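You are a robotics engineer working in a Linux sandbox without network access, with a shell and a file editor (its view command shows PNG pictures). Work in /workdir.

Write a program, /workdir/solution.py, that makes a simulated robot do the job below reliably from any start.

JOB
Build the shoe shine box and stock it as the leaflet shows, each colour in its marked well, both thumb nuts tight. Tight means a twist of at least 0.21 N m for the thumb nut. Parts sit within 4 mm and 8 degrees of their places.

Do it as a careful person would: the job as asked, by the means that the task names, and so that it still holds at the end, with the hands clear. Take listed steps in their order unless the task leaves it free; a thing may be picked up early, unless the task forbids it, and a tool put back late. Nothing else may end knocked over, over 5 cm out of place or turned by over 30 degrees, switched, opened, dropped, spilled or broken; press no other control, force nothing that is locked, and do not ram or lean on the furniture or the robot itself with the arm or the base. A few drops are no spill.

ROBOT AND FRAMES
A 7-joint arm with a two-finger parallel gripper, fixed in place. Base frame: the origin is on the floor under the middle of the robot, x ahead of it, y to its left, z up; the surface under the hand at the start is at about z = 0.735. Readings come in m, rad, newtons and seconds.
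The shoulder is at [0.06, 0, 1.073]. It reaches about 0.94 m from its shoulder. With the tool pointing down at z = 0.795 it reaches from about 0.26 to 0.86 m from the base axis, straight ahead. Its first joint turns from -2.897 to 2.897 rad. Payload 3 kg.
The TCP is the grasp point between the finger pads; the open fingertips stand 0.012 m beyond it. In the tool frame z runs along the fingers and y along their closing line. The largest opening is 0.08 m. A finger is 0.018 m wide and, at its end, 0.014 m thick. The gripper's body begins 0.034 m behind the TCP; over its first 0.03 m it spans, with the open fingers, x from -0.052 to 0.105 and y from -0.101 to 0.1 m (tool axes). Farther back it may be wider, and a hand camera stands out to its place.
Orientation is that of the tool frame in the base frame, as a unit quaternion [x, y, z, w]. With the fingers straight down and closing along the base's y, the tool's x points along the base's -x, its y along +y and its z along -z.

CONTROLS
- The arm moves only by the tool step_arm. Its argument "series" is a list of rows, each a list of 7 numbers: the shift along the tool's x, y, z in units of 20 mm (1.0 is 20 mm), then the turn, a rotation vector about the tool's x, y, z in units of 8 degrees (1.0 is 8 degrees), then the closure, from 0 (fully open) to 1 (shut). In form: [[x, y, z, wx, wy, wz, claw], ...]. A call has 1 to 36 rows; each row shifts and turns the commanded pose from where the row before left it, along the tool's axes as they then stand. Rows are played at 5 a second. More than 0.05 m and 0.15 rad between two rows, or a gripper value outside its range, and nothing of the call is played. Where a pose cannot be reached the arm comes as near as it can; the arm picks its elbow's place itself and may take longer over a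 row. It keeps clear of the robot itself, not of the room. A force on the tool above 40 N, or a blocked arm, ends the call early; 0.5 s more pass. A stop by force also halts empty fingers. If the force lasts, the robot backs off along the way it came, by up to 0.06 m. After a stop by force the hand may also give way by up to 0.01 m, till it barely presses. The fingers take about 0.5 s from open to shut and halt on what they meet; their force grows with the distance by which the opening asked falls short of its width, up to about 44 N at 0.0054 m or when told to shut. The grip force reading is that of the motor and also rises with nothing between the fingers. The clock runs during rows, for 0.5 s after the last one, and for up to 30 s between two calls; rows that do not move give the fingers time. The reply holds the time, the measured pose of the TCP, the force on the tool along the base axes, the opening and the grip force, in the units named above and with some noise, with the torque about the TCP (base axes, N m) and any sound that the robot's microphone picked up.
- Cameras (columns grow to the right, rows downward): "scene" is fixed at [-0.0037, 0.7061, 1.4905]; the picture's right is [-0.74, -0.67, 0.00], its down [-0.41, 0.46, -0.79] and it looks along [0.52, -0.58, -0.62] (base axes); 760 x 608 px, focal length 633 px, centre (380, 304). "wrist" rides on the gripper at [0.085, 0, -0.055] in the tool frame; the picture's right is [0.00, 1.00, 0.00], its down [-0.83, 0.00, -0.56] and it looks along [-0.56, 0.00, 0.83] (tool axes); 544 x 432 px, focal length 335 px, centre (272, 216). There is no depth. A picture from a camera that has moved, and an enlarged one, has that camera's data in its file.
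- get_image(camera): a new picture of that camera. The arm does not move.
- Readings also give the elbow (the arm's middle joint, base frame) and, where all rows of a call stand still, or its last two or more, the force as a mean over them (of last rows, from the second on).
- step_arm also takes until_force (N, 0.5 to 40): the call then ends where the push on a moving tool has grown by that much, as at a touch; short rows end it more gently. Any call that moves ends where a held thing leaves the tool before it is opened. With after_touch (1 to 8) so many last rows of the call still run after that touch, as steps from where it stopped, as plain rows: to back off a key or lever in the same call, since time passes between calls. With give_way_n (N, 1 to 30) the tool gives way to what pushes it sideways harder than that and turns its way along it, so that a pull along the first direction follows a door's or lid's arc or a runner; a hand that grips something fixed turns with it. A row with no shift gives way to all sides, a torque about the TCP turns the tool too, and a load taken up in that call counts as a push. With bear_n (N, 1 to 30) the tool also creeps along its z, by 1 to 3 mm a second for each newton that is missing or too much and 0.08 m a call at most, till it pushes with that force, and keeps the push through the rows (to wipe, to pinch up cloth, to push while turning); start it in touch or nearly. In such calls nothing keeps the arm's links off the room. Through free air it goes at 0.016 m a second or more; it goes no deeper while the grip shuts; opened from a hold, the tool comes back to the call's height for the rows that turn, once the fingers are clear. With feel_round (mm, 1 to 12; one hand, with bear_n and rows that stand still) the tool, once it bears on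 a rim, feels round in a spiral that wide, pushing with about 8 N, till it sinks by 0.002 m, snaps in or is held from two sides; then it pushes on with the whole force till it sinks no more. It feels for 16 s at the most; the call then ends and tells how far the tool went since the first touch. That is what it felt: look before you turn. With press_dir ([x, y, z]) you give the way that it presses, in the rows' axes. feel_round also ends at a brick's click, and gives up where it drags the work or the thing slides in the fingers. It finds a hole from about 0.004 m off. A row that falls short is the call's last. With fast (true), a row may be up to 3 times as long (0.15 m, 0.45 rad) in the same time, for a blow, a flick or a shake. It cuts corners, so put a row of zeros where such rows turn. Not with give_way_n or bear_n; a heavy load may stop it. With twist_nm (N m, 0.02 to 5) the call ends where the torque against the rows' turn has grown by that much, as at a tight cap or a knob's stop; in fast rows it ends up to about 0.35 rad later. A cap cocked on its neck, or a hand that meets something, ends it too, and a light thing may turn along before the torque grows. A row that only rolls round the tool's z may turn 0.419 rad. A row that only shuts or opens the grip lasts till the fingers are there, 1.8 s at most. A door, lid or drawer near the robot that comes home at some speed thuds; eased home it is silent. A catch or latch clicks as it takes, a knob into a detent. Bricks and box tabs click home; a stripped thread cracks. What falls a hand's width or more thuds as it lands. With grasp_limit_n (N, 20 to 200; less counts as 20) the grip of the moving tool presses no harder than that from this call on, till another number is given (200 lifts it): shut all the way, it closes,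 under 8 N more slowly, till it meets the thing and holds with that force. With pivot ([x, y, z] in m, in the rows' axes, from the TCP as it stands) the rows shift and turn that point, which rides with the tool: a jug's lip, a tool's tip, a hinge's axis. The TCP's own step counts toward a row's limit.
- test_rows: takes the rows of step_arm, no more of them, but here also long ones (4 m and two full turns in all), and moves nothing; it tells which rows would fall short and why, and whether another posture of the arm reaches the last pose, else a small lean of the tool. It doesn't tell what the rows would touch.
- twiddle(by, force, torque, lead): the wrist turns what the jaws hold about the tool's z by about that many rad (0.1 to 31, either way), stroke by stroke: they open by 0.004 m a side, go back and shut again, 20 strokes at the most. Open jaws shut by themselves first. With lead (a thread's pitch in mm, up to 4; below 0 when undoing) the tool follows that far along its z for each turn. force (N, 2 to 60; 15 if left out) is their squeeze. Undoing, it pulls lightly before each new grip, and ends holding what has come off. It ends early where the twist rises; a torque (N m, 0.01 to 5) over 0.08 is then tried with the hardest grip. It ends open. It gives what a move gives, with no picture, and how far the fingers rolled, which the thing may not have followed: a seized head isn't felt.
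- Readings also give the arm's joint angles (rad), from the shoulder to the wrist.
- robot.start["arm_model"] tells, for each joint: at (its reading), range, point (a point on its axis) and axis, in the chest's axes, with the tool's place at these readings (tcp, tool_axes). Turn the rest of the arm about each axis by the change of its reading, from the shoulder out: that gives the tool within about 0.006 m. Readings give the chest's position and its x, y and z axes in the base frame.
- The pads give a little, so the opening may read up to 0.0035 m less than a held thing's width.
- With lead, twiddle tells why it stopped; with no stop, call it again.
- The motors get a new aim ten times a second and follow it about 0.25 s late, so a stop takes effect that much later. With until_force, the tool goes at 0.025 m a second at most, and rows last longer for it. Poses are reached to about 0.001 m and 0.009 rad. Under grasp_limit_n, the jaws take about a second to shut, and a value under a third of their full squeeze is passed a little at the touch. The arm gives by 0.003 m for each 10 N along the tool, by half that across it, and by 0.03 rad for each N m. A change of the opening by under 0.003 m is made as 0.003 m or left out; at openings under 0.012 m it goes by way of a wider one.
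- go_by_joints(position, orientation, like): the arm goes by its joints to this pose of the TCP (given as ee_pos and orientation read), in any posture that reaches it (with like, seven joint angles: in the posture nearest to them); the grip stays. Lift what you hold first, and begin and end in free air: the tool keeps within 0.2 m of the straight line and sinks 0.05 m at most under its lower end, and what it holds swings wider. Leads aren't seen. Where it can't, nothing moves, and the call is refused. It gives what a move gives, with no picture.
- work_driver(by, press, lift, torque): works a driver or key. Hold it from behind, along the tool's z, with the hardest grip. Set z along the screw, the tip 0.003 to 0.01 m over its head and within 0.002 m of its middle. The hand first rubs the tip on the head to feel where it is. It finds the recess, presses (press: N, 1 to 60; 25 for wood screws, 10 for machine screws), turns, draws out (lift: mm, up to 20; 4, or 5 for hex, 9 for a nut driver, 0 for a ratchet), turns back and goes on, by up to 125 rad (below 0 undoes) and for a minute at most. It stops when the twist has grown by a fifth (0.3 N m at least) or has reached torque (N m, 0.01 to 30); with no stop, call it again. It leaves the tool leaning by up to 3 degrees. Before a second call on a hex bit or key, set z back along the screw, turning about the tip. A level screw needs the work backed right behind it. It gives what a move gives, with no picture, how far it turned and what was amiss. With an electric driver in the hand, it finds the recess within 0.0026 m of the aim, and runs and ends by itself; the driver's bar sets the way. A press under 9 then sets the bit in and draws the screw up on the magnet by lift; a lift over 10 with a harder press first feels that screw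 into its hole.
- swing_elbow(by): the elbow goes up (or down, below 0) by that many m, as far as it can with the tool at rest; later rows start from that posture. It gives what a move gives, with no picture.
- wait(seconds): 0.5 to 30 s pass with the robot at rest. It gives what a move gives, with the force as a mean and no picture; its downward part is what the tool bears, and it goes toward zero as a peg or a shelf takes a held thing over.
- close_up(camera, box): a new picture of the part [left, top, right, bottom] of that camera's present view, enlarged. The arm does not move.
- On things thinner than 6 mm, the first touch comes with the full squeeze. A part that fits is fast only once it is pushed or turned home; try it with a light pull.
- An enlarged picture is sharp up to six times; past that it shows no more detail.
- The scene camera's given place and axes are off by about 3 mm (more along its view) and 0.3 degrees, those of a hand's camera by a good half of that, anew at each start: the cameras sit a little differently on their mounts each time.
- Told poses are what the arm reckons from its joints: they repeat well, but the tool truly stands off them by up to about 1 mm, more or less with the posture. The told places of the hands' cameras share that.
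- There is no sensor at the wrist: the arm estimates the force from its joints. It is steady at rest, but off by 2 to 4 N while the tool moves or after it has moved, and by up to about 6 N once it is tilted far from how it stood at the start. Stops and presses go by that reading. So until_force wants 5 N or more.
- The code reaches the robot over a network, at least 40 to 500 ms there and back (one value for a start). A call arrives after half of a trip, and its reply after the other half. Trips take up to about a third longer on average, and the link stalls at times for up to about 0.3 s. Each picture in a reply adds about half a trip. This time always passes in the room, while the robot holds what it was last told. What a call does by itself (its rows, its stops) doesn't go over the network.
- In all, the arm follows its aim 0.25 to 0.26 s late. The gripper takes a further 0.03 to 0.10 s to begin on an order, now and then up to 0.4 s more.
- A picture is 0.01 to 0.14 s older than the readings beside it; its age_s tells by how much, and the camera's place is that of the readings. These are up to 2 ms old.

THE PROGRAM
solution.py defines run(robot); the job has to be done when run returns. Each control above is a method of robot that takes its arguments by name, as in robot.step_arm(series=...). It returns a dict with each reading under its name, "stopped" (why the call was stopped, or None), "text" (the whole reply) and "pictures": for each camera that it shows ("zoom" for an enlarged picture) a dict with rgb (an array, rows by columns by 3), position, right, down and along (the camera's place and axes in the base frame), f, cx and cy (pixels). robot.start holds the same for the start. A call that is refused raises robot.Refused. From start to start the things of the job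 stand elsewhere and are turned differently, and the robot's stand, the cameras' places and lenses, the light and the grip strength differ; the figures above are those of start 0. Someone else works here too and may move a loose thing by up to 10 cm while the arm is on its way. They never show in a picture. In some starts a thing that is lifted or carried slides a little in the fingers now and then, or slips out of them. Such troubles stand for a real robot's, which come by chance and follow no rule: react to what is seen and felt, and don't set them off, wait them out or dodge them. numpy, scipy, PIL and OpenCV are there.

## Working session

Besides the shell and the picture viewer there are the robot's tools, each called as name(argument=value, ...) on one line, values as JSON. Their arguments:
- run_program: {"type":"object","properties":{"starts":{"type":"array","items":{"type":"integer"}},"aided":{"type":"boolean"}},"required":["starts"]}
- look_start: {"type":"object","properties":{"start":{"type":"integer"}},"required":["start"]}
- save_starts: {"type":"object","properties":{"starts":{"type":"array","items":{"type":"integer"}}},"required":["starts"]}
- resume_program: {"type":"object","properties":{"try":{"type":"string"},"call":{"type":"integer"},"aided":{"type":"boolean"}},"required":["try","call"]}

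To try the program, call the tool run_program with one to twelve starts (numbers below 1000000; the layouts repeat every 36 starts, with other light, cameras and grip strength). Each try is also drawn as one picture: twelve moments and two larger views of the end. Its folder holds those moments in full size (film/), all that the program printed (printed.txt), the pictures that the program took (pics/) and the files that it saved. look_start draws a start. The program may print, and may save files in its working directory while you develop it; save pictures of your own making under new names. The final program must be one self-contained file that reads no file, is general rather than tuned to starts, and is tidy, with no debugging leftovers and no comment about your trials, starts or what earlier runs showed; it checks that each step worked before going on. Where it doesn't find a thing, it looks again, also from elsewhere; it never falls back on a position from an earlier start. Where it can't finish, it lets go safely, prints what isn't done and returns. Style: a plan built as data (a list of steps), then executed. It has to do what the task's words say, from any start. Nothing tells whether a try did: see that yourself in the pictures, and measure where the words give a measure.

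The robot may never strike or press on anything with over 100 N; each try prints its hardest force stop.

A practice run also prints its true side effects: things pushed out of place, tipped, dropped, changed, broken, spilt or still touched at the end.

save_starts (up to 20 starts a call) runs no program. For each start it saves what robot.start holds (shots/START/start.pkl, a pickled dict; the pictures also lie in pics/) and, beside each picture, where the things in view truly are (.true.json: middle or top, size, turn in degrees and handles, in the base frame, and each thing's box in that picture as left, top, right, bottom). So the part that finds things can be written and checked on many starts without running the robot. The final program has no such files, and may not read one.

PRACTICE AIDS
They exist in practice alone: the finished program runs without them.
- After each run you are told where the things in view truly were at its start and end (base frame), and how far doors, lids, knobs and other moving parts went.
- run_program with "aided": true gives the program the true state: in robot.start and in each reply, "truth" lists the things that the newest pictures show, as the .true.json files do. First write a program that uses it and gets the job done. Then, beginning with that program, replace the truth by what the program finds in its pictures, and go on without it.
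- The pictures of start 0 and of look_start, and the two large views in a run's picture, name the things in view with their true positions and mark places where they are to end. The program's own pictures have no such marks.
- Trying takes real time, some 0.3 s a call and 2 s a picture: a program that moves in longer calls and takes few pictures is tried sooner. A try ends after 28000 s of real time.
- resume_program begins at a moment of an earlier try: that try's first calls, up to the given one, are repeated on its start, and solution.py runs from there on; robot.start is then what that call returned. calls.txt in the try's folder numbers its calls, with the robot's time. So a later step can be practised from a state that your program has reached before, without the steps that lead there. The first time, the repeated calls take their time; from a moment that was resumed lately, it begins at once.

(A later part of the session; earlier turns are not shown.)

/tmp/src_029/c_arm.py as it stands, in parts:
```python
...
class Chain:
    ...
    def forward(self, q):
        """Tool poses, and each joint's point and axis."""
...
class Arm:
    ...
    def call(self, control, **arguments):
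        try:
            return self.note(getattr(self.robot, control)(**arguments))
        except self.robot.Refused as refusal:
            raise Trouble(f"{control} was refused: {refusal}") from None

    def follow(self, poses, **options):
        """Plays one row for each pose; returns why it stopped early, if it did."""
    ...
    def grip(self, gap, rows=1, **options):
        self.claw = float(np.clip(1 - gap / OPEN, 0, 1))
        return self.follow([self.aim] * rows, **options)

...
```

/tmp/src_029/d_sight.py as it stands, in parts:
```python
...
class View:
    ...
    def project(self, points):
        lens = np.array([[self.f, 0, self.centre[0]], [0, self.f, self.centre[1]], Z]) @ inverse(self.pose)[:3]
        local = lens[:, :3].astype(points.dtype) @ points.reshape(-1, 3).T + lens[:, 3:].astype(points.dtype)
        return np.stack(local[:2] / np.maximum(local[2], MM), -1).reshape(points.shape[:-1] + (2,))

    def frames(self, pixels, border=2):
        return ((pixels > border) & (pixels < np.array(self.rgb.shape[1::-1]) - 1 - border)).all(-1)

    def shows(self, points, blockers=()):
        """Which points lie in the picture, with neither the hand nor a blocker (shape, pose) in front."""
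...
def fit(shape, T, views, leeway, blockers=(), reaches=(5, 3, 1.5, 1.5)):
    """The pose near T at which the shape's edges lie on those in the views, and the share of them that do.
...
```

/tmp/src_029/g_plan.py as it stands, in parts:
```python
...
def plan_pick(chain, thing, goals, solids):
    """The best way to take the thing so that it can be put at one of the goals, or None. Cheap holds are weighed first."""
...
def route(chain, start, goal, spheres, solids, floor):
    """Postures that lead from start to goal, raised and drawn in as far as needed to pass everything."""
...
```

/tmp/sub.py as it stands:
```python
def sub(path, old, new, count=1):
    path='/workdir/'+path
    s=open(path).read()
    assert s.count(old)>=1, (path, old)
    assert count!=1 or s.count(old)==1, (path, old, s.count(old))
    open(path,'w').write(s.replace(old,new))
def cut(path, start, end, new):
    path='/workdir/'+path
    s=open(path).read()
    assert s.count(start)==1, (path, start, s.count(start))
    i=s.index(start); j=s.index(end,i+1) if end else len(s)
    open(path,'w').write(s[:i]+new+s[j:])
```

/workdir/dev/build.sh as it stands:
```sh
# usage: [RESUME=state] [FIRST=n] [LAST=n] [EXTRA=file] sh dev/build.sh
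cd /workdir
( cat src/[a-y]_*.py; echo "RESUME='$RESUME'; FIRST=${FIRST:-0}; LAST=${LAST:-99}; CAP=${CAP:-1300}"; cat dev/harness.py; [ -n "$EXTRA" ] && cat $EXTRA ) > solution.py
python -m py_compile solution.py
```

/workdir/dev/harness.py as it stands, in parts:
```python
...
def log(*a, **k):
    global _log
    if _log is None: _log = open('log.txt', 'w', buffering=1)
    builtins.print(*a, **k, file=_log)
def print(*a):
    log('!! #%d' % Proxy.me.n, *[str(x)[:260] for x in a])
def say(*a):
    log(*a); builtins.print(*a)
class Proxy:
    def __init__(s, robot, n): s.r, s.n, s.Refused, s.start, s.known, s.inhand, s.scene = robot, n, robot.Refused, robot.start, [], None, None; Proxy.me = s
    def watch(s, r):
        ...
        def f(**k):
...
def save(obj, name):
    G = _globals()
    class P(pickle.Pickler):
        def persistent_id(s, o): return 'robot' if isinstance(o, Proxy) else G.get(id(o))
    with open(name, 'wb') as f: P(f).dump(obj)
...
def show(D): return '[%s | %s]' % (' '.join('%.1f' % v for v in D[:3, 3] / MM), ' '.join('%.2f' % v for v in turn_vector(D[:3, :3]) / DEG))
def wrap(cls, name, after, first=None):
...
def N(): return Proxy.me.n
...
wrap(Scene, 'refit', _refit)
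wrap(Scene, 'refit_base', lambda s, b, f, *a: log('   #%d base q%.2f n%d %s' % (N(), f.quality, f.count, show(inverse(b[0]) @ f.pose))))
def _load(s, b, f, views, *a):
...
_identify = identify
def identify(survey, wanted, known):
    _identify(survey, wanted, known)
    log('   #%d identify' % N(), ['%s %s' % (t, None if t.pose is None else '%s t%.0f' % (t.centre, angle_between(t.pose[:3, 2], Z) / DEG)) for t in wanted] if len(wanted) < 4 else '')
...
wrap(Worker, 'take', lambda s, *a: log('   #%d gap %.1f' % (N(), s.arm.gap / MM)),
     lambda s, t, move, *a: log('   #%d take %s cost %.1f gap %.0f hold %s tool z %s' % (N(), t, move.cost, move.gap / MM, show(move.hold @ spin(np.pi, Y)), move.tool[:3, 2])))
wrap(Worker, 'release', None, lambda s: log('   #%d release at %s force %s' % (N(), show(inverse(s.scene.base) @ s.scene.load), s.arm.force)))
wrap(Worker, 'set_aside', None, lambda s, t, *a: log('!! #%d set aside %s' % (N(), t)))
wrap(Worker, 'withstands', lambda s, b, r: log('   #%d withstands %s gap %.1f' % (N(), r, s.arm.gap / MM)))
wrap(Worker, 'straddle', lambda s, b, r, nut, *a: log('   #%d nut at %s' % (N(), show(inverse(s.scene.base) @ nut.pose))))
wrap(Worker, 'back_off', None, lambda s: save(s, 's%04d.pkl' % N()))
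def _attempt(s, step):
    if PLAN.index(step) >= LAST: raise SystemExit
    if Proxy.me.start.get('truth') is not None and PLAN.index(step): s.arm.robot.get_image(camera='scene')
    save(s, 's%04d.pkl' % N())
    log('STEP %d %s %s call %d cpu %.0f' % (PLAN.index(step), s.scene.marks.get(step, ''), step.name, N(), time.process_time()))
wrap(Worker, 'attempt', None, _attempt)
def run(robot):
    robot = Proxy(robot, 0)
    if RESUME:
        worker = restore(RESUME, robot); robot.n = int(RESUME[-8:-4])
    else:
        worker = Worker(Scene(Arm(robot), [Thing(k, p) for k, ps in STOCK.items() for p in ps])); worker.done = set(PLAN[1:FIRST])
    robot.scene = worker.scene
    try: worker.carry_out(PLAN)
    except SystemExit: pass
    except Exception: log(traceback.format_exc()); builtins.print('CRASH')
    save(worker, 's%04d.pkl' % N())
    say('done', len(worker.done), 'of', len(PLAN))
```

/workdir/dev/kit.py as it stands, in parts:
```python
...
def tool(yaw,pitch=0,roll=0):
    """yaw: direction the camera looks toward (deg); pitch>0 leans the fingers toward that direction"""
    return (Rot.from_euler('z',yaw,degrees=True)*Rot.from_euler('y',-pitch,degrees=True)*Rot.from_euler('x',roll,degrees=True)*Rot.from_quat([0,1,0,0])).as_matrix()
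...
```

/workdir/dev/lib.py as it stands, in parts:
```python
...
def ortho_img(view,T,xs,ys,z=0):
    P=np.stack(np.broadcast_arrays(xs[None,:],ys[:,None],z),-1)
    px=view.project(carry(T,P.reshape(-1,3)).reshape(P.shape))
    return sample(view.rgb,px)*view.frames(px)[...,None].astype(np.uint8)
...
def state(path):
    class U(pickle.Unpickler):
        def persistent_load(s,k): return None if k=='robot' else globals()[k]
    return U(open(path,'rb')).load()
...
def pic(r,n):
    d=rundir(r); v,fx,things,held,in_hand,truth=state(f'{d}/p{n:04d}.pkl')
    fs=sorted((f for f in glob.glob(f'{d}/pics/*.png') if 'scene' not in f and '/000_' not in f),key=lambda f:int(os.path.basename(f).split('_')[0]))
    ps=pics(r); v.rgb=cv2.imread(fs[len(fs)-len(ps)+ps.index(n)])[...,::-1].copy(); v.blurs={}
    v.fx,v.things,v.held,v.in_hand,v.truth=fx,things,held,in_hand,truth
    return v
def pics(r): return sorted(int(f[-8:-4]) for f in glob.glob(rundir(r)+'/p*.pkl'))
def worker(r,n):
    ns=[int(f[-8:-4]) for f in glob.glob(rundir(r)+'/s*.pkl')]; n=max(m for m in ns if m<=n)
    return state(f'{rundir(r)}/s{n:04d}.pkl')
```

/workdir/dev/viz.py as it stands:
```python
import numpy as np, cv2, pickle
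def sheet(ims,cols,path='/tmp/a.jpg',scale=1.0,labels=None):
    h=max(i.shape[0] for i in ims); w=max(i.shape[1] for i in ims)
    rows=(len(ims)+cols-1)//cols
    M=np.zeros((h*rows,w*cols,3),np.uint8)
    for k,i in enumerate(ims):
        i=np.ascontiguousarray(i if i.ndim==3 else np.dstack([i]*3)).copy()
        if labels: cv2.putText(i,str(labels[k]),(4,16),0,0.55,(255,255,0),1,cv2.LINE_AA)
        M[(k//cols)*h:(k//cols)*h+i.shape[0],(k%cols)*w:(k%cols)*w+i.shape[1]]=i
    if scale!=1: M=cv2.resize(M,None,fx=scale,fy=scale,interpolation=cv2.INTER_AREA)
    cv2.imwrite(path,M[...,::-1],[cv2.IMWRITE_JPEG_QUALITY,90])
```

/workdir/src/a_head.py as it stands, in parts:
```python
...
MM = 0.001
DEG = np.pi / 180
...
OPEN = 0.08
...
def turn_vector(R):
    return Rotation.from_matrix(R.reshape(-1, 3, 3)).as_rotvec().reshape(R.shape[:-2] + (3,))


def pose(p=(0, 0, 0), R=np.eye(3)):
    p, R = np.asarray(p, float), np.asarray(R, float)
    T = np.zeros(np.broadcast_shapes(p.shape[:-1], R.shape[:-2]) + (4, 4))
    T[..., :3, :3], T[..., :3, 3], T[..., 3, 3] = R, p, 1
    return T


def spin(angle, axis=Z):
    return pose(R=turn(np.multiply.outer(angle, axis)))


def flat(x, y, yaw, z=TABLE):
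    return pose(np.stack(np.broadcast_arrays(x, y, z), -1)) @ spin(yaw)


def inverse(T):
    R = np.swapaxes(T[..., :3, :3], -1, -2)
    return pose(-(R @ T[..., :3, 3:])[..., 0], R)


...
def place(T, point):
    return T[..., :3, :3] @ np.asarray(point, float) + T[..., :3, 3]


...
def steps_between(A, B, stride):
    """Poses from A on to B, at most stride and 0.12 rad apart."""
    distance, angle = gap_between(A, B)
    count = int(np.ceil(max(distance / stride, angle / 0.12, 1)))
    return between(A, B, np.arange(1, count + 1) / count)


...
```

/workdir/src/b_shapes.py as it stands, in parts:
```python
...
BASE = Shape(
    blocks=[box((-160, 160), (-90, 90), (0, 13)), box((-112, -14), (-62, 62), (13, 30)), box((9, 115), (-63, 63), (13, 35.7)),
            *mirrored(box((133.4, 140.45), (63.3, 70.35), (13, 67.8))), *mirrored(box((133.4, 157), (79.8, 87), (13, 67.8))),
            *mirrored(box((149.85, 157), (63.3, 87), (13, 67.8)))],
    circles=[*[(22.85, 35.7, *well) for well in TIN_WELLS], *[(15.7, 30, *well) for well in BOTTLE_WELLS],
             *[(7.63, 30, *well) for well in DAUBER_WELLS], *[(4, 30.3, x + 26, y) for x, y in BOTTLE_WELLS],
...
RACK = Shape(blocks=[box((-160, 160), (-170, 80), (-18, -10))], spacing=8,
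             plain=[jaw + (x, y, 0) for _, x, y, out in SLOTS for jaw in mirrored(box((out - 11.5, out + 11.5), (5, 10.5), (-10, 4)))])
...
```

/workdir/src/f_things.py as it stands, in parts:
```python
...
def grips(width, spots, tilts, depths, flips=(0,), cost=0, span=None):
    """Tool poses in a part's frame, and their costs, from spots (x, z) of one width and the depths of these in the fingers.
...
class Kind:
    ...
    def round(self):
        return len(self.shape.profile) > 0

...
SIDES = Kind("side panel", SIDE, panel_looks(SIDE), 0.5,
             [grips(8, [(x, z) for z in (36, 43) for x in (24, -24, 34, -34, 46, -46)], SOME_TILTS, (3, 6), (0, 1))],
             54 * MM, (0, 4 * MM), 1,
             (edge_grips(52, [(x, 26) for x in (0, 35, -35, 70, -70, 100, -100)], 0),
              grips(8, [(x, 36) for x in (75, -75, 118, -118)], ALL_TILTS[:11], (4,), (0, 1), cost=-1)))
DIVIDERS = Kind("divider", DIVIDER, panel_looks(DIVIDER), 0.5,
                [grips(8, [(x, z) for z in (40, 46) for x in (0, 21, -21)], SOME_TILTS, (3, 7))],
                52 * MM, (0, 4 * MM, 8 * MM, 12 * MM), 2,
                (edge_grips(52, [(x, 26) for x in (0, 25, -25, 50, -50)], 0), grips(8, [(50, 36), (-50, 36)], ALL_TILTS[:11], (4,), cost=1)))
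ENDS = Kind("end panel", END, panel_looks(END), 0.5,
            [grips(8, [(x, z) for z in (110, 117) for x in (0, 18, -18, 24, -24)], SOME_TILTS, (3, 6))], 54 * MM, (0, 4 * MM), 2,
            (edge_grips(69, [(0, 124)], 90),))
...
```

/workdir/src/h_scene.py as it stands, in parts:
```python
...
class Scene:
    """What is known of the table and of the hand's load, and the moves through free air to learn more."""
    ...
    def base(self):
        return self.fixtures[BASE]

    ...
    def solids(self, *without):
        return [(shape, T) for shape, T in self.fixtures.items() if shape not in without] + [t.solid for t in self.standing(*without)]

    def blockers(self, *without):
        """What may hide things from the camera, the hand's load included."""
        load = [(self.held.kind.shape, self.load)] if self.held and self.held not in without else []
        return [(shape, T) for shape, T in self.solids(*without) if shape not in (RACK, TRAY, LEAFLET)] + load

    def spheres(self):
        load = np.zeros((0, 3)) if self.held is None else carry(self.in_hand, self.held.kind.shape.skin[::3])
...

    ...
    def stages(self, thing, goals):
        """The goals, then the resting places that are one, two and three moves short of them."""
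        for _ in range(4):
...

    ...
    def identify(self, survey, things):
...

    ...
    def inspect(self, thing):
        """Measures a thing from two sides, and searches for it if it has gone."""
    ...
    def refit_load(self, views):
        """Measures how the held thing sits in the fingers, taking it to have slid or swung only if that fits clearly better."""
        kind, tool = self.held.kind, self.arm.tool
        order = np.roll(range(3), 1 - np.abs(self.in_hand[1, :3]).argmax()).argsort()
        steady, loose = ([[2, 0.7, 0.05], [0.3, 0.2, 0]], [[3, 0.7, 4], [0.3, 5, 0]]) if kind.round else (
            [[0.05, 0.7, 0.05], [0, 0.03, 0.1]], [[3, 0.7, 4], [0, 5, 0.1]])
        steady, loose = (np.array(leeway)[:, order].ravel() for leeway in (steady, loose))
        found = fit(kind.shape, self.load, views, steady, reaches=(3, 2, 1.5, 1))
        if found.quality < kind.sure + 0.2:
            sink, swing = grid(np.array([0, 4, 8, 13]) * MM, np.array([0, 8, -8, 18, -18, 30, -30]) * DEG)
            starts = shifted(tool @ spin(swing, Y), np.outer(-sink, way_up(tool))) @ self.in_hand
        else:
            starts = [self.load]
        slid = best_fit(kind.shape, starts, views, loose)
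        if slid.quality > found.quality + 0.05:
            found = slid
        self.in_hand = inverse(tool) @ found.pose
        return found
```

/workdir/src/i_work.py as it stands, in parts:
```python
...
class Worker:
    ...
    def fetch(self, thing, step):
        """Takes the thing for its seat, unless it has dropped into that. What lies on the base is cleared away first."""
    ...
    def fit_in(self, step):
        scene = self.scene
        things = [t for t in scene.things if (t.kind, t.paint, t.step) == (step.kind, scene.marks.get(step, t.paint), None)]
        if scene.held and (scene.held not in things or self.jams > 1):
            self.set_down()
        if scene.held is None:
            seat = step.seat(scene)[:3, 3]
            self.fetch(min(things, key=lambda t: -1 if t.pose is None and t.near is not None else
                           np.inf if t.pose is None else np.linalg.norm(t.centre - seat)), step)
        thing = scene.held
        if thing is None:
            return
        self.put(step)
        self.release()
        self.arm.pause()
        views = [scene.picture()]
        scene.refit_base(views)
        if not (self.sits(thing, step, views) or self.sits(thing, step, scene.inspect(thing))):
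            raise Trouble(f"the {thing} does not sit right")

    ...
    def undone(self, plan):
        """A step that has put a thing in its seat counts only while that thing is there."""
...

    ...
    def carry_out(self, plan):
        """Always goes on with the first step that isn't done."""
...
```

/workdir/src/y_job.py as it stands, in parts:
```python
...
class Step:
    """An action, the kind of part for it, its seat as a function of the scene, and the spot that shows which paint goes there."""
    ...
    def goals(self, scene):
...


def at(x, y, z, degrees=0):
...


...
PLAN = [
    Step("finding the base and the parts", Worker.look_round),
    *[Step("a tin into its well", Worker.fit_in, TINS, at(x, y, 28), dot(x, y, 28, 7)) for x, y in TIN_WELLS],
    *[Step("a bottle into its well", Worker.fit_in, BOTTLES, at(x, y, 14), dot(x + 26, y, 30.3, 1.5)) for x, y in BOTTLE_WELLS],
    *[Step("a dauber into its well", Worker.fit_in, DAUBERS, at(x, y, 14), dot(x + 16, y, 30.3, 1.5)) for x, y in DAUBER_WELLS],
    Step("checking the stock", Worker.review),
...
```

```bash
cd /workdir; python - <<'E'
import sys; sys.path.insert(0,'/tmp')
from sub import *
sub('src/h_scene.py','order = np.roll(range(3), 1 - np.abs(self.in_hand[1, :3]).argmax()).argsort()','order = (np.arange(3) + 1 - np.abs(self.in_hand[1, :3]).argmax()) % 3')
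cut('src/i_work.py','''            seat = step.seat(scene)[:3, 3]
            self.fetch(''','''        thing = scene.held
        if thing is None''','''            for lost in [t for t in scene.things if t.pose is None and t.near is not None]:
                scene.inspect(lost)
            seat = step.seat(scene)[:3, 3]
            self.fetch(min(things, key=lambda t: np.inf if t.pose is None else np.linalg.norm(t.centre - seat)), step)
''')
sub('dev/harness.py',"""wrap(Scene, 'refit_base', lambda s, b, f, *a: log('   #%d base q%.2f n%d %s' % (N(), f.quality, f.count, show(inverse(b[0]) @ f.pose))))""",
"""wrap(Scene, 'refit_base', lambda s, b, f, views: log('   #%d base %s q%.2f %s' % (N(), f, fit(BASE, s.base, views, [0] * 6, s.blockers(BASE), (1.2,)).quality, show(inverse(b[0]) @ s.base))))""")
sub('dev/harness.py','''def identify(survey, wanted, known):
    _identify(survey, wanted, known)''','''def identify(survey, wanted, *a):
    _identify(survey, wanted, *a)''')
sub('dev/harness.py',"""log('   #%d take %s cost""","""log('!  #%d take %s cost""")
sub('dev/harness.py',"""wrap(Worker, 'withstands'""","""wrap(Worker, 'push', None, lambda s, t: (save(s, 's%04d.pkl' % N()), log('!! #%d push %s' % (N(), t))))
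wrap(Worker, 'set_down', None, lambda s, *a: log('!! #%d set down %s' % (N(), s.scene.held)))
wrap(Worker, 'advance', None, lambda s, t, *a: (save(s, 'a%04d.pkl' % N()), log('   #%d advance %s at %s cpu %.0f' % (N(), t, show(inverse(s.scene.base) @ t.pose), time.process_time()))))
wrap(Worker, 'withstands'""")
sub('dev/harness.py',"""wrap(Worker, 'back_off', None, lambda s: save(s, 's%04d.pkl' % N()))
""","")
sub('dev/harness.py',"""    if Proxy.me.start.get('truth') is not None and PLAN.index(step): s.arm.robot.get_image(camera='scene')
    save(s, 's%04d.pkl' % N())
""","""    save(s, 's%04d.pkl' % N())
    if Proxy.me.start.get('truth') is not None and PLAN.index(step): s.arm.robot.get_image(camera='scene')
    Proxy.me.step = PLAN.index(step)
""")
sub('dev/harness.py',"""; worker.done = set(PLAN[1:FIRST])""","")
sub('dev/harness.py',"""    try: worker.carry_out(PLAN)""","""    plan = [s for i, s in enumerate(PLAN) if i == 0 or (i >= FIRST and i not in SKIP)]
    try: worker.carry_out(plan)""")
sub('dev/harness.py',"""say('done', len(worker.done), 'of', len(PLAN))""","""say('left', [PLAN.index(s) for s in worker.undone(plan) if PLAN.index(s) < LAST], 'calls', N(), 'cpu %.0f' % time.process_time())""")
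sub('dev/harness.py',"""def _attempt(s, step):""","""_travel = Scene.travel
def travel(s, q):
    P = Proxy.me
    if s.held and P.step in DROP:
        DROP.remove(P.step); arm = s.arm
        rng = np.random.default_rng(int(abs(arm.q[0]) * 1e5))
        stops = [arm.q, *route(arm.chain, arm.q, q, s.spheres(), s.solids(), s.floor)]
        way = arm.chain.forward(np.concatenate([np.linspace(a, b, 6)[1:] for a, b in zip(stops, stops[1:])]))[0]
        way = [T for a, b in zip([arm.aim, *way], way) for T in steps_between(a, b, 0.035)]
        k = rng.integers(0, len(way)); way = (way + [way[-1]] * 4)[:k + 5]
        arm.follow(way[:max(0, k - 6)]); rows = []
        for i in range(max(0, k - 6), len(way)):
            step = inverse(arm.aim) @ way[i]; arm.aim = way[i]
            rows.append([*(step[:3, 3] / 0.02).tolist(), *(turn_vector(step[:3, :3]) / (8 * DEG)).tolist(), 1.0 if i < k else max(0, 1 - (s.grips.width + 0.008) / OPEN)])
        arm.call('step_arm', series=rows); arm.grip(0, rows=3)
        log('!! #%d FORCED DROP of %s at %s' % (N(), s.held, (place(inverse(s.base), way[k][:3, 3]) / MM).round()))
    _travel(s, q)
Scene.travel = travel
def _attempt(s, step):""")
sub('dev/harness.py',"""s.known, s.inhand, s.scene = robot, n, robot.Refused, robot.start, [], None, None;""","""s.known, s.inhand, s.scene, s.step = robot, n, robot.Refused, robot.start, [], None, None, 0;""")
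sub('dev/build.sh','CAP=${CAP:-1300}"','CAP=${CAP:-1300}; DROP=[$DROP]; SKIP=[$SKIP]"')
E
cat > /tmp/t1.py <<'E'
import sys; sys.path.insert(0,'/workdir/dev')
from lib import *
import json
w=state(sorted(glob.glob('/workdir/runs/027_start3/s*.pkl'))[1]); sc=w.scene; ch=w.arm.chain
for t in sc.things: t.guesses=[]
for t in sc.things:
    if t.kind.round: t.pose=None
def chain(t,step):
    t0=time.time()
    for _ in range(4):
        for lv,g in enumerate(sc.stages(t,step.goals(sc))):
            m=plan_pick(ch,t,g,sc.solids(t))
            if m: break
        else: print('  none', time.time()-t0); return
        print('  level',lv,len(g.poses),'cost %.1f'%m.cost,'w',m.grips.width,'hold',show(m.hold),'tool z',m.tool[:3,2],'x',m.tool[2,0].round(2),'end z',m.end[:3,2],'x',m.end[2,0].round(2),'%.0fs'%(time.time()-t0))
        t.pose=m.end@inverse(m.hold); print('     ->',show(inverse(sc.fixtures[RACK])@t.pose))
        if lv==0: return
for kind,k in ((SIDES,10),(DIVIDERS,12),(ENDS,13)):
  for yaw in (0,50,100):
    t=[t for t in sc.things if t.kind is kind][0]; keep=t.pose
    t.pose=sc.base@flat(-0.0,-0.2,yaw*DEG,0.004)@spin(np.pi/2,X)@pose(-kind.shape.middle*Z)
    print(kind.name,yaw); chain(t,PLAN[k] if k!=12 else Step('',None,DIVIDERS,at(8,0,14,90))); t.pose=keep
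E
python /tmp/t1.py
```

```text
side panel 0
  level 1 25 cost 15.6 w 0.052000000000000005 hold [0.0 12.1 26.0 | 88.44 -19.61 -19.61] tool z [-0.316  0.28  -0.906] x -0.42 end z [-0.612  0.668 -0.423] x 0.91 4s
     -> [-136.0 -103.0 129.0 | 127.28 -0.00 127.28]
  level 0 1 cost 6.3 w 0.008 hold [-35.0 0.0 45.8 | 0.00 160.00 0.00] tool z [ 0.693  0.635 -0.342] x 0.94 end z [-0.255  0.227 -0.94 ] x -0.34 5s
     -> [90.4 -358.2 0.6 | -0.03 0.01 95.91]
side panel 50
  level 1 25 cost 15.7 w 0.052000000000000005 hold [0.0 12.1 26.0 | 88.44 -19.61 -19.61] tool z [-0.418 -0.062 -0.906] x -0.42 end z [-0.612  0.668 -0.423] x 0.91 4s
     -> [-136.0 -103.0 129.0 | 127.28 -0.00 127.28]
  level 0 1 cost 6.3 w 0.008 hold [-35.0 0.0 45.8 | 0.00 160.00 0.00] tool z [ 0.693  0.635 -0.342] x 0.94 end z [-0.255  0.227 -0.94 ] x -0.34 4s
     -> [90.4 -358.2 0.6 | -0.03 0.01 95.91]
side panel 100
  level 1 25 cost 16.6 w 0.052000000000000005 hold [0.0 12.4 26.0 | -37.89 -104.09 104.09] tool z [-0.337 -0.548 -0.766] x 0.64 end z [-0.517  0.565 -0.643] x -0.77 5s
     -> [-136.0 -103.0 129.0 | 127.28 -0.00 127.28]
  level 0 1 cost 6.3 w 0.008 hold [-35.0 0.0 45.8 | 0.00 160.00 0.00] tool z [ 0.693  0.635 -0.342] x 0.94 end z [-0.255  0.227 -0.94 ] x -0.34 5s
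     -> [90.4 -358.2 0.6 | -0.03 0.01 95.91]
divider 0
  level 1 34 cost 15.2 w 0.052000000000000005 hold [-25.0 12.4 26.0 | 85.99 31.30 31.30] tool z [-0.48   0.427 -0.766] x 0.64 end z [-0.517  0.565 -0.643] x -0.77 3s
     -> [-24.0 -60.0 60.0 | -127.28 0.00 127.28]
  level 0 2 cost 4.3 w 0.008 hold [-22.0 0.0 48.8 | 0.00 160.00 0.00] tool z [ 0.693  0.635 -0.342] x 0.94 end z [ 0.228  0.256 -0.94 ] x -0.34 4s
     -> [16.5 -373.8 -3.4 | -0.02 -0.01 5.91]
divider 50
  level 1 34 cost 19.3 w 0.052000000000000005 hold [-25.0 -12.4 26.0 | -85.99 31.30 -31.30] tool z [ 0.636  0.094 -0.766] x 0.64 end z [-0.517  0.565 -0.643] x -0.77 3s
     -> [-76.0 -60.0 60.0 | 0.00 90.00 0.00]
  level 0 2 cost 4.3 w 0.008 hold [-22.0 0.0 48.8 | 0.00 160.00 0.00] tool z [ 0.693  0.635 -0.342] x 0.94 end z [ 0.228  0.256 -0.94 ] x -0.34 4s
     -> [16.5 -373.8 -3.4 | -0.02 -0.01 5.91]
divider 100
  level 1 34 cost 15.2 w 0.052000000000000005 hold [-25.0 12.4 26.0 | 85.99 31.30 31.30] tool z [-0.337 -0.548 -0.766] x 0.64 end z [-0.517  0.565 -0.643] x -0.77 3s
     -> [-24.0 -60.0 60.0 | -127.28 0.00 127.28]
  level 0 2 cost 4.3 w 0.008 hold [-22.0 0.0 48.8 | 0.00 160.00 0.00] tool z [ 0.693  0.635 -0.342] x 0.94 end z [ 0.228  0.256 -0.94 ] x -0.34 4s
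     -> [16.5 -373.8 -3.4 | -0.02 -0.01 5.91]
end panel 0
  none 20.18728756904602
end panel 50
  level 1 26 cost 8.3 w 0.069 hold [0.0 12.4 124.0 | 97.52 97.52 -45.48] tool z [-0.093  0.636 -0.766] x 0.64 end z [-0.517  0.565 -0.643] x -0.77 2s
     -> [-79.0 58.0 -10.0 | -0.00 -0.00 180.00]
  level 0 2 cost 1.0 w 0.008 hold [24.5 0.0 113.0 | -0.00 -170.00 -0.00] tool z [-0.128 -0.117 -0.985] x 0.17 end z [-0.115 -0.13  -0.985] x 0.17 2s
     -> [30.6 -510.3 -3.4 | -0.02 -0.01 5.91]
end panel 100
  level 1 26 cost 7.1 w 0.069 hold [0.0 12.4 124.0 | 97.52 97.52 -45.48] tool z [-0.547  0.337 -0.766] x 0.64 end z [-0.517  0.565 -0.643] x -0.77 3s
     -> [-79.0 58.0 -10.0 | -0.00 -0.00 180.00]
  level 0 2 cost 1.0 w 0.008 hold [24.5 0.0 113.0 | -0.00 -170.00 -0.00] tool z [-0.128 -0.117 -0.985] x 0.17 end z [-0.115 -0.13  -0.985] x 0.17 3s
     -> [30.6 -510.3 -3.4 | -0.02 -0.01 5.91]
```

```bash
cd /workdir; FIRST=10 LAST=14 SKIP=11,12 DROP=13 CAP=330 sh dev/build.sh
```

```text
(no output)
```

run_program(starts=[13,15,3,10], aided=true)

```text
start 13: the program ran to its end; ended at 388 s after 127 calls; force stops 0; side effects: none; picture: runs/030_start13/film.png
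truly, at the start (base frame, m): shine box base middle [0.527, 0.388, 0.818], turned -46.0 degrees; green end panel middle [0.118, 0.605, 0.805], turned 47.0 degrees; red side panel middle [0.287, 0.554, 0.769], turned 47.0 degrees; green end panel middle [0.226, 0.72, 0.805], turned 47.0 degrees; red side panel middle [0.36, 0.491, 0.742], turned -133.0 degrees; yellow divider middle [0.258, 0.581, 0.769], turned 47.0 degrees; foot rest middle [0.214, 0.622, 0.762], turned 47.0 degrees; black polish tin middle [0.839, 0.062, 0.751], turned -34.0 degrees; black dauber middle [0.882, 0.175, 0.787], turned -161.0 degrees; brown polish tin middle [0.527, 0.092, 0.751], turned 11.0 degrees; brown dauber middle [0.817, 0.335, 0.746], turned 134.0 degrees; cream polish tin middle [0.631, 0.028, 0.753], turned 32.0 degrees; cream dauber middle [0.601, 0.184, 0.787], turned -154.0 degrees; blue bottle middle [0.657, 0.207, 0.789], turned -62.0 degrees; white bottle middle [0.817, 0.202, 0.789], turned -126.0 degrees; thumb nut middle [0.626, 0.108, 0.751], turned 42.0 degrees
truly, at the end (base frame, m): shine box base middle [0.527, 0.388, 0.818], turned -46.0 degrees; green end panel middle [0.118, 0.605, 0.805], turned 47.0 degrees; red side panel middle [0.287, 0.554, 0.769], turned 47.0 degrees; green end panel middle [0.226, 0.72, 0.805], turned 47.0 degrees; red side panel middle [0.36, 0.491, 0.742], turned -133.0 degrees; yellow divider middle [0.258, 0.581, 0.769], turned 47.0 degrees; foot rest middle [0.214, 0.622, 0.762], turned 47.0 degrees; black polish tin middle [0.839, 0.062, 0.751], turned -34.0 degrees; black dauber middle [0.882, 0.175, 0.787], turned -161.0 degrees; brown polish tin middle [0.527, 0.092, 0.751], turned 11.0 degrees; brown dauber middle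 [0.817, 0.335, 0.746], turned 134.0 degrees; cream polish tin middle [0.631, 0.028, 0.753], turned 32.0 degrees; cream dauber middle [0.601, 0.184, 0.787], turned -154.0 degrees; blue bottle middle [0.657, 0.207, 0.789], turned -62.0 degrees; white bottle middle [0.817, 0.202, 0.789], turned -126.0 degrees; thumb nut middle [0.626, 0.108, 0.751], turned 42.0 degrees
left [10, 13] calls 127 cpu 228

start 15: the program ran to its end; ended at 488 s after 272 calls; force stops 0; side effects: none; picture: runs/030_start15/film.png
truly, at the start (base frame, m): shine box base middle [0.403, 0.346, 0.818], turned -45.0 degrees; green end panel middle [0.038, 0.572, 0.805], turned 48.0 degrees; red side panel middle [0.208, 0.524, 0.769], turned 48.0 degrees; green end panel middle [0.145, 0.689, 0.805], turned 48.0 degrees; red side panel middle [0.3, 0.489, 0.761], turned 45.0 degrees; yellow divider middle [0.179, 0.551, 0.769], turned 48.0 degrees; foot rest middle [0.135, 0.591, 0.762], turned 48.0 degrees; black polish tin middle [0.601, -0.086, 0.753], turned -132.0 degrees; black dauber middle [0.657, 0.099, 0.787], turned -145.0 degrees; brown polish tin middle [0.531, 0.166, 0.753], turned -6.0 degrees; brown dauber middle [0.596, 0.133, 0.787], turned -44.0 degrees; cream polish tin middle [0.594, 0.001, 0.753], turned 56.0 degrees; cream dauber middle [0.784, 0.173, 0.787], turned -127.0 degrees; blue bottle middle [0.707, 0.158, 0.789], turned -142.0 degrees; white bottle middle [0.603, 0.298, 0.75], turned 40.0 degrees; thumb nut middle [0.477, 0.112, 0.751], turned 179.0 degrees
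truly, at the end (base frame, m): shine box base middle [0.403, 0.346, 0.818], turned -45.0 degrees; green end panel middle [0.505, 0.243, 0.811], turned 45.0 degrees; red side panel middle [0.454, 0.397, 0.775], turned 135.0 degrees; green end panel middle [0.145, 0.689, 0.805], turned 48.0 degrees; red side panel middle [0.213, 0.52, 0.769], turned -133.0 degrees; yellow divider middle [0.178, 0.551, 0.769], turned 48.0 degrees; foot rest middle [0.134, 0.591, 0.762], turned 48.0 degrees; black polish tin middle [0.601, -0.086, 0.753], turned -132.0 degrees; black dauber middle [0.657, 0.099, 0.787], turned -145.0 degrees; brown polish tin middle [0.531, 0.166, 0.753], turned -6.0 degrees; brown dauber middle [0.596, 0.133, 0.787], turned -44.0 degrees; cream polish tin middle [0.594, 0.001, 0.753], turned 56.0 degrees; cream dauber middle [0.784, 0.173, 0.787], turned -127.0 degrees; blue bottle middle [0.707, 0.158, 0.789], turned -142.0 degrees; white bottle middle [0.603, 0.298, 0.75], turned 40.0 degrees; thumb nut middle [0.477, 0.112, 0.751], turned 179.0 degrees
left [] calls 272 cpu 107

start 3: the program ran to its end; ended at 585 s after 330 calls; force stops 0; side effects: none; picture: runs/030_start3/film.png
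truly, at the start (base frame, m): shine box base middle [0.509, 0.385, 0.818], turned -42.0 degrees; green end panel middle [0.153, 0.633, 0.805], turned 43.0 degrees; red side panel middle [0.318, 0.57, 0.769], turned 43.0 degrees; green end panel middle [0.27, 0.74, 0.805], turned 43.0 degrees; red side panel middle [0.349, 0.537, 0.769], turned 43.0 degrees; yellow divider middle [0.291, 0.6, 0.769], turned 43.0 degrees; foot rest middle [0.251, 0.644, 0.762], turned 43.0 degrees; black polish tin middle [0.798, 0.052, 0.753], turned 132.0 degrees; black dauber middle [0.732, 0.286, 0.787], turned 88.0 degrees; brown polish tin middle [0.592, 0.063, 0.753], turned 73.0 degrees; brown dauber middle [0.863, 0.087, 0.779], turned 66.0 degrees; cream polish tin middle [0.682, 0.079, 0.753], turned -166.0 degrees; cream dauber middle [0.87, 0.144, 0.787], turned -164.0 degrees; blue bottle middle [0.568, 0.153, 0.789], turned 102.0 degrees; white bottle middle [0.825, 0.194, 0.789], turned -55.0 degrees; thumb nut middle [0.665, 0.232, 0.751], turned -143.0 degrees
truly, at the end (base frame, m): shine box base middle [0.509, 0.385, 0.818], turned -42.0 degrees; green end panel middle [0.153, 0.633, 0.805], turned 43.0 degrees; red side panel middle [0.318, 0.57, 0.769], turned 42.0 degrees; green end panel middle [0.551, 0.623, 0.783], turned -173.0 degrees; red side panel middle [0.557, 0.438, 0.775], turned 138.0 degrees; yellow divider middle [0.291, 0.6, 0.769], turned 43.0 degrees; foot rest middle [0.251, 0.644, 0.762], turned 43.0 degrees; black polish tin middle [0.798, 0.052, 0.753], turned 132.0 degrees; black dauber middle [0.732, 0.286, 0.787], turned 88.0 degrees; brown polish tin middle [0.592, 0.063, 0.753], turned 73.0 degrees; brown dauber middle [0.863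, 0.087, 0.779], turned 66.0 degrees; cream polish tin middle [0.682, 0.079, 0.753], turned -166.0 degrees; cream dauber middle [0.87, 0.144, 0.787], turned -164.0 degrees; blue bottle middle [0.568, 0.153, 0.789], turned 102.0 degrees; white bottle middle [0.825, 0.194, 0.789], turned -55.0 degrees; thumb nut middle [0.665, 0.232, 0.751], turned -143.0 degrees
left [13] calls 331 cpu 136

start 10: the program ran to its end; ended at 598 s after 330 calls; force stops 0; side effects: none; picture: runs/030_start10/film.png
truly, at the start (base frame, m): shine box base middle [0.45, 0.392, 0.818], turned -42.0 degrees; green end panel middle [0.059, 0.616, 0.805], turned 44.0 degrees; red side panel middle [0.226, 0.559, 0.769], turned 44.0 degrees; green end panel middle [0.171, 0.727, 0.805], turned 44.0 degrees; red side panel middle [0.257, 0.526, 0.769], turned 44.0 degrees; yellow divider middle [0.198, 0.587, 0.769], turned 44.0 degrees; foot rest middle [0.156, 0.63, 0.762], turned 44.0 degrees; black polish tin middle [0.594, -0.034, 0.753], turned 104.0 degrees; black dauber middle [0.564, 0.209, 0.787], turned -99.0 degrees; brown polish tin middle [0.458, 0.09, 0.751], turned 132.0 degrees; brown dauber middle [0.747, 0.152, 0.787], turned 160.0 degrees; cream polish tin middle [0.804, 0.182, 0.753], turned -173.0 degrees; cream dauber middle [0.643, 0.287, 0.787], turned 130.0 degrees; blue bottle middle [0.767, 0.09, 0.789], turned 141.0 degrees; white bottle middle [0.671, 0.053, 0.789], turned 146.0 degrees; thumb nut middle [0.699, 0.335, 0.744], turned 168.0 degrees
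truly, at the end (base frame, m): shine box base middle [0.448, 0.393, 0.818], turned -41.0 degrees; green end panel middle [0.059, 0.616, 0.805], turned 44.0 degrees; red side panel middle [0.226, 0.559, 0.769], turned 44.0 degrees; green end panel middle [0.573, 0.29, 0.823], turned -56.0 degrees; red side panel middle [0.496, 0.447, 0.775], turned 139.0 degrees; yellow divider middle [0.198, 0.587, 0.769], turned 44.0 degrees; foot rest middle [0.156, 0.63, 0.762], turned 44.0 degrees; black polish tin middle [0.594, -0.034, 0.753], turned 104.0 degrees; black dauber middle [0.564, 0.209, 0.787], turned -99.0 degrees; brown polish tin middle [0.458, 0.09, 0.751], turned 132.0 degrees; brown dauber middle [0.747, 0.152, 0.787], turned 160.0 degrees; cream polish tin middle [0.804, 0.182, 0.753], turned -173.0 degrees; cream dauber middle [0.643, 0.287, 0.787], turned 130.0 degrees; blue bottle middle [0.767, 0.09, 0.789], turned 141.0 degrees; white bottle middle [0.671, 0.053, 0.789], turned 146.0 degrees; thumb nut middle [0.699, 0.335, 0.744], turned 168.0 degrees
left [13] calls 331 cpu 118
```

```bash
cd /workdir; sed -i "s/grep '^!!\\\\|Error'/grep '^!\\\\|Error'/" dev/tr.sh; cat dev/tr.sh; sh dev/tr.sh 030 16 150; grep "advance\|locate" runs/030_start13/log.txt | head -8 | cut -c1-150
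```

```text
# tr.sh RUN [max lines] : troubles of each start
for d in /workdir/runs/$1_start*; do echo "== ${d##*start} $(tail -1 $d/log.txt | cut -c1-60)"; grep '^!\|Error' $d/log.txt | cut -c4-${3:-130} | head -${2:-8}; done
== 10 left [13] calls 331 cpu 118
#54 take red side panel cost 0.8 gap 22 hold [-24.0 0.0 46.0 | 0.00 -0.00 0.00] tool z [-0. -0. -1.]
#86 the far side panel, cleats inward: the red side panel stops 33 mm over its seat
#108 the far side panel, cleats inward: the red side panel stops 33 mm over its seat
#111 set down red side panel
#130 take red side panel cost 0.8 gap 22 hold [-24.0 0.0 46.0 | 0.00 -0.00 0.00] tool z [-0. -0. -1.]
#167 take green end panel cost 1.1 gap 22 hold [24.5 0.0 113.0 | 0.00 10.00 0.00] tool z [ 0.12  0.12 -0.98]
#182 FORCED DROP of green end panel at [145.  23. 306.]
#183 lost green end panel near [0.56 0.3  1.05]
#183 an end panel into its slots: the green end panel has left the fingers
#193 lost green end panel near [0.56 0.3  1.05]
#208 lost green end panel near [0.56 0.3  1.05]
#223 lost green end panel near [0.56 0.3  1.05]
#229 lost green end panel near [0.56 0.3  1.05]
#244 lost green end panel near [0.56 0.3  1.05]
#286 lost green end panel near [0.56 0.3  1.05]
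#292 lost green end panel near [0.56 0.3  1.05]
== 13 left [10, 13] calls 127 cpu 228
#54 push red side panel
#54 the far side panel, cleats inward: there is no way to take the red side panel
#64 push red side panel
#64 the far side panel, cleats inward: there is no way to take the red side panel
#74 push red side panel
#74 the far side panel, cleats inward: there is no way to take the red side panel
#84 push red side panel
#84 the far side panel, cleats inward: there is no way to take the red side panel
#94 push red side panel
#94 the far side panel, cleats inward: there is no way to take the red side panel
#104 push red side panel
#104 the far side panel, cleats inward: there is no way to take the red side panel
#114 push red side panel
#114 the far side panel, cleats inward: there is no way to take the red side panel
#124 push red side panel
#124 the far side panel, cleats inward: there is no way to take the red side panel
== 15 left [] calls 272 cpu 107
#55 take red side panel cost 0.6 gap 22 hold [24.0 0.0 39.0 | 0.00 -0.00 0.00] tool z [-0. -0. -1.]
#109 take green end panel cost 1.0 gap 22 hold [24.5 0.0 113.0 | 0.00 10.00 0.00] tool z [-0.12 -0.13 -0.98]
#124 FORCED DROP of green end panel at [-202.   42.  302.]
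#125 lost green end panel near [0.51 0.24 0.99]
#125 an end panel into its slots: the green end panel has left the fingers
#135 lost green end panel near [0.51 0.24 0.99]
#159 set aside red side panel
#165 lost red side panel near [0.46 0.4  0.78]
#180 lost red side panel near [0.46 0.4  0.78]
#186 lost red side panel near [0.46 0.4  0.78]
#210 take red side panel cost 3.0 gap 22 hold [76.4 0.0 39.8 | 0.00 20.00 0.00] tool z [-0.47 -0.01 -0.88]
#220 set down red side panel
#240 take green end panel cost 0.9 gap 22 hold [24.5 0.0 113.0 | 0.00 10.00 0.00] tool z [-0.12 -0.12 -0.98]
== 3 left [13] calls 331 cpu 136
#54 take red side panel cost 1.1 gap 22 hold [34.5 0.0 39.0 | 0.00 10.00 0.00] tool z [-0.13 -0.12 -0.98]
#100 take green end panel cost 1.1 gap 22 hold [24.5 0.0 113.0 | 0.00 10.00 0.00] tool z [ 0.13  0.12 -0.98]
#115 FORCED DROP of green end panel at [-339.   98.  393.]
#116 lost green end panel near [0.62 0.29 0.99]
#116 an end panel into its slots: the green end panel has left the fingers
#126 lost green end panel near [0.62 0.29 0.99]
#159 lost green end panel near [0.62 0.29 0.99]
#165 lost green end panel near [0.62 0.29 0.99]
#220 an end panel into its slots: the green end panel is nowhere to be seen
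#239 lost green end panel near [0.62 0.29 0.99]
#312 an end panel into its slots: the green end panel is nowhere to be seen
CAP
   #54 locate red side panel q0.82 n367 [-0.0 2.0 0.3 | 2.21 -0.04 0.01] tilt 90
   #54 advance red side panel at [-215.8 -50.8 9.4 | -70.51 67.00 -67.41] cpu 46
   #64 locate red side panel q0.81 n367 [-0.2 -0.2 0.1 | 0.03 0.02 -0.04] tilt 90
   #64 advance red side panel at [-215.8 -50.6 9.6 | -70.50 66.97 -67.48] cpu 69
   #74 locate red side panel q0.81 n366 [0.1 0.1 -0.2 | 0.00 -0.01 0.00] tilt 90
   #74 advance red side panel at [-216.0 -50.8 9.5 | -70.50 66.97 -67.47] cpu 93
   #84 locate red side panel q0.81 n366 [-0.0 0.0 0.1 | 0.05 -0.01 -0.02] tilt 90
   #84 advance red side panel at [-215.9 -50.7 9.5 | -70.49 66.92 -67.50] cpu 112
```

```bash
cd /workdir; sed -n '/#54 take/,/#135/p' runs/030_start10/log.txt | cut -c1-170 | head -50; sed -n '/#130 take/,/STEP 13/p' runs/030_start10/log.txt | cut -c1-170 | tail -14
```

```text
!  #54 take red side panel cost 0.8 gap 22 hold [-24.0 0.0 46.0 | 0.00 -0.00 0.00] tool z [-0. -0. -1.]
   #58 refit red side panel q0.84 n138 [1.6 -0.3 -2.7 | -0.31 -0.48 -0.03] tilt 1
   #58 refit red side panel q0.80 n596 [-0.0 0.0 -0.0 | 0.11 -0.02 -0.01] tilt 0
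   #60 refit red side panel q0.80 n104 [1.3 -0.4 -1.4 | -0.29 -0.56 -0.03] tilt 1
   #60 refit red side panel q0.80 n700 [-0.0 -0.0 -0.1 | -0.00 -0.02 -0.00] tilt 0
   T #63 held red side panel in tool [-23.9   3.   19.5], believed [-24.   3.  20.] tilt 1
   #64 gap 7.6
   #65 load q0.79 n33 [5.5 0.5 0.1 | 0.00 -1.02 -0.15]
   #69 load q0.81 n33 [-0.0 -0.1 0.0 | -0.00 0.00 -0.04]
   #70 load q0.81 n33 [-0.0 -0.0 0.0 | -0.00 0.00 -0.02]
   #70 base True q0.85 [0.1 -0.3 -0.9 | 0.01 0.01 -0.05]
   #72 load q0.79 n33 [-0.0 -0.0 -0.0 | 0.00 -0.00 -0.00]
   #72 base True q0.85 [0.0 -0.2 0.5 | 0.11 -0.05 0.03]
   #79 settled [-0.1 0.1 0.5 | 0.01 0.24 0.11]
   #80 stirred [1.2 75.4 62.7 | 1.24 0.23 -179.86] force [ 3.3 -0.9  2.6]
   #81 step_arm: stopped in row 8: the force on the tool changed by as much as was asked; the commanded pose now lies on the ro [1.1, -0.6, 1.5] [-0.06, 0.05, -0.13]
   T #81 held red side panel in tool [-20.3   2.7  24.5], believed [-29.1   3.4  19.9] tilt 12
   #82 stirred [0.7 75.1 46.3 | 0.06 -0.03 -179.91] force [ 1.3 -2.   6.5]
   #83 step_arm: stopped in row 3: the force on the tool changed by as much as was asked; the commanded pose now lies on the ro [0.7, -1.8, 1.7] [0.14, -0.31, -0.16]
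   #84 stirred [-0.6 76.1 46.2 | -0.35 0.03 -179.92] force [2.4 1.5 4.2]
   #85 step_arm: stopped in row 3: the force on the tool changed by as much as was asked; the commanded pose now lies on the ro [0.9, 0.7, 3.1] [-0.1, 0.08, -0.01]
   #86 stirred [0.9 76.0 46.5 | -0.19 0.04 -179.93] force [ 2.3 -0.3  7.4]
!! #86 the far side panel, cleats inward: the red side panel stops 33 mm over its seat
STEP 10  the far side panel, cleats inward call 87 cpu 50
   #90 load q0.85 n35 [-8.8 -0.1 -5.8 | -0.04 11.42 -0.12]
   #94 load q0.82 n35 [-0.0 -0.1 -0.0 | -0.00 -0.00 -0.05]
   #95 load q0.83 n35 [-0.0 -0.1 -0.0 | 0.00 -0.00 -0.04]
   #95 base True q0.86 [-1.3 0.1 -0.2 | 0.00 0.06 0.30]
   #97 load q0.81 n35 [0.0 0.1 -0.0 | 0.00 -0.00 0.03]
   #97 base True q0.84 [-0.2 -0.3 -0.3 | -0.02 -0.00 -0.04]
   #101 settled [-0.3 -0.2 -0.3 | -0.33 0.24 -0.00]
   T #102 held red side panel in tool [-18.6   2.7  25.5], believed [-25.5   3.3  26.3] tilt 3
   #102 stirred [0.8 75.2 61.7 | -1.07 0.45 179.96] force [1.2 0.1 2.6]
   #103 step_arm: stopped in row 8: the force on the tool changed by as much as was asked; the commanded pose now lies on the ro [-0.6, 0.5, 0.5] [-0.03, 0.12, 0.07]
   T #103 held red side panel in tool [-15.    2.1  28.3], believed [-25.5   3.3  26.3] tilt 12
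   #104 stirred [0.2 75.5 46.5 | -0.07 -0.03 -179.98] force [1.6 0.6 4.3]
   #105 step_arm: stopped in row 3: the force on the tool changed by as much as was asked; the commanded pose now lies on the ro [-0.5, -0.1, 2.7] [-0.15, 0.03, -0.05]
   #106 stirred [-0.2 75.1 46.5 | 0.21 0.05 179.93] force [1.8 0.5 5. ]
   #107 step_arm: stopped in row 3: the force on the tool changed by as much as was asked; the commanded pose now lies on the ro [0.1, 0.0, 2.1] [-0.01, -0.06, -0.07]
   #108 stirred [0.2 74.9 46.6 | 0.22 0.08 179.95] force [ 2.6 -0.8  6.7]
!! #108 the far side panel, cleats inward: the red side panel stops 33 mm over its seat
STEP 10  the far side panel, cleats inward call 109 cpu 51
!! #111 set down red side panel
   #112 load q0.84 n22 [-9.0 -0.3 -5.6 | -0.05 11.58 0.01]
   #118 load q0.83 n21 [-0.2 0.0 -0.5 | -0.00 0.30 -0.00]
   #120 stirred [-228.1 -26.6 16.1 | -0.33 0.22 85.90] force [ 2.6 -1.  -0.2]
   #121 release at [-228.3 -27.4 9.6 | -0.28 0.15 85.88] force [ 2.2 -1.9 -0.9]
   #130 refit red side panel q0.68 n430 [1.3 0.6 -0.8 | 0.13 -0.29 0.04] tilt 0
   #130 locate red side panel q0.79 n432 [-5.6 0.7 -1.0 | 0.17 -0.20 0.07] tilt 0
   #130 refit red side panel q0.79 n432 [-0.0 -0.1 -0.0 | 0.00 -0.00 0.00] tilt 0
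   #140 gap 7.6
   #141 load q0.74 n34 [-0.0 0.6 -0.0 | -0.00 -0.00 -0.10]
   #145 load q0.81 n34 [-0.0 -0.1 -0.0 | -0.00 -0.00 -0.08]
   #146 load q0.82 n34 [-0.0 -0.1 -0.0 | -0.00 -0.00 -0.05]
   #146 base True q0.85 [-0.6 -0.4 0.1 | -0.02 0.03 0.26]
   #148 load q0.78 n34 [0.0 0.0 -0.0 | 0.00 -0.00 0.00]
   #148 base True q0.84 [0.3 -0.1 0.5 | 0.07 -0.09 0.03]
   #152 settled [-0.0 -0.2 -0.1 | -0.24 -0.21 -0.07]
   #153 stirred [-0.2 74.3 61.4 | 0.25 0.29 179.92] force [ 1.7 -0.4  0. ]
   #155 release at [0.1 74.8 14.1 | 0.24 0.19 179.96] force [1.9 1.2 2.6]
   #160 base True q0.84 [-0.2 -0.2 -0.5 | -0.09 0.13 -0.02]
   #160 refit red side panel q0.92 n131 [1.2 -1.2 -2.2 | -0.47 -0.35 -0.01] tilt 1
   #160 locate red side panel q0.92 n131 [1.2 -1.2 -2.2 | -0.47 -0.35 -0.01] tilt 1
STEP 13  an end panel into its slots call 161 cpu 57
```

```bash
cd /workdir; python - <<'E'
import sys; sys.path.insert(0,'/workdir/dev')
from lib import *
ims=[]
for r in ('030_10','030_3'):
  cand=[]
  for n in pics(r):
    v=pic(r,n)
    if BASE not in v.fx: continue
    B=v.fx[BASE]
    for sx in (1,-1):
      for sy in (1,-1):
        c=place(B,(sx*.145,sy*.075,.068))
        d=v.eye-c
        if v.shows(c[None])[0] and v.frames(v.project(c),25): cand.append((np.linalg.norm(d)/v.f*1000*(1+3*np.linalg.norm(d[:2])/d[2]),n,sx,sy))
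  for _,n,sx,sy in sorted(cand)[:4]:
    v=pic(r,n); B=v.fx[BASE]
    ims.append(ortho_img(v,B,sx*np.linspace(.122,.168,330),sy*np.linspace(.052,.098,330),.0678))
cv2.imwrite('/tmp/a.jpg',np.clip(np.vstack([np.hstack(ims[:4]),np.hstack(ims[4:])])[...,::-1]*1.4,0,255))
E
```

```text
[ WARN:0@7.382] global loadsave.cpp:1063 imwrite_ Unsupported depth image for selected encoder is fallbacked to CV_8U.
```

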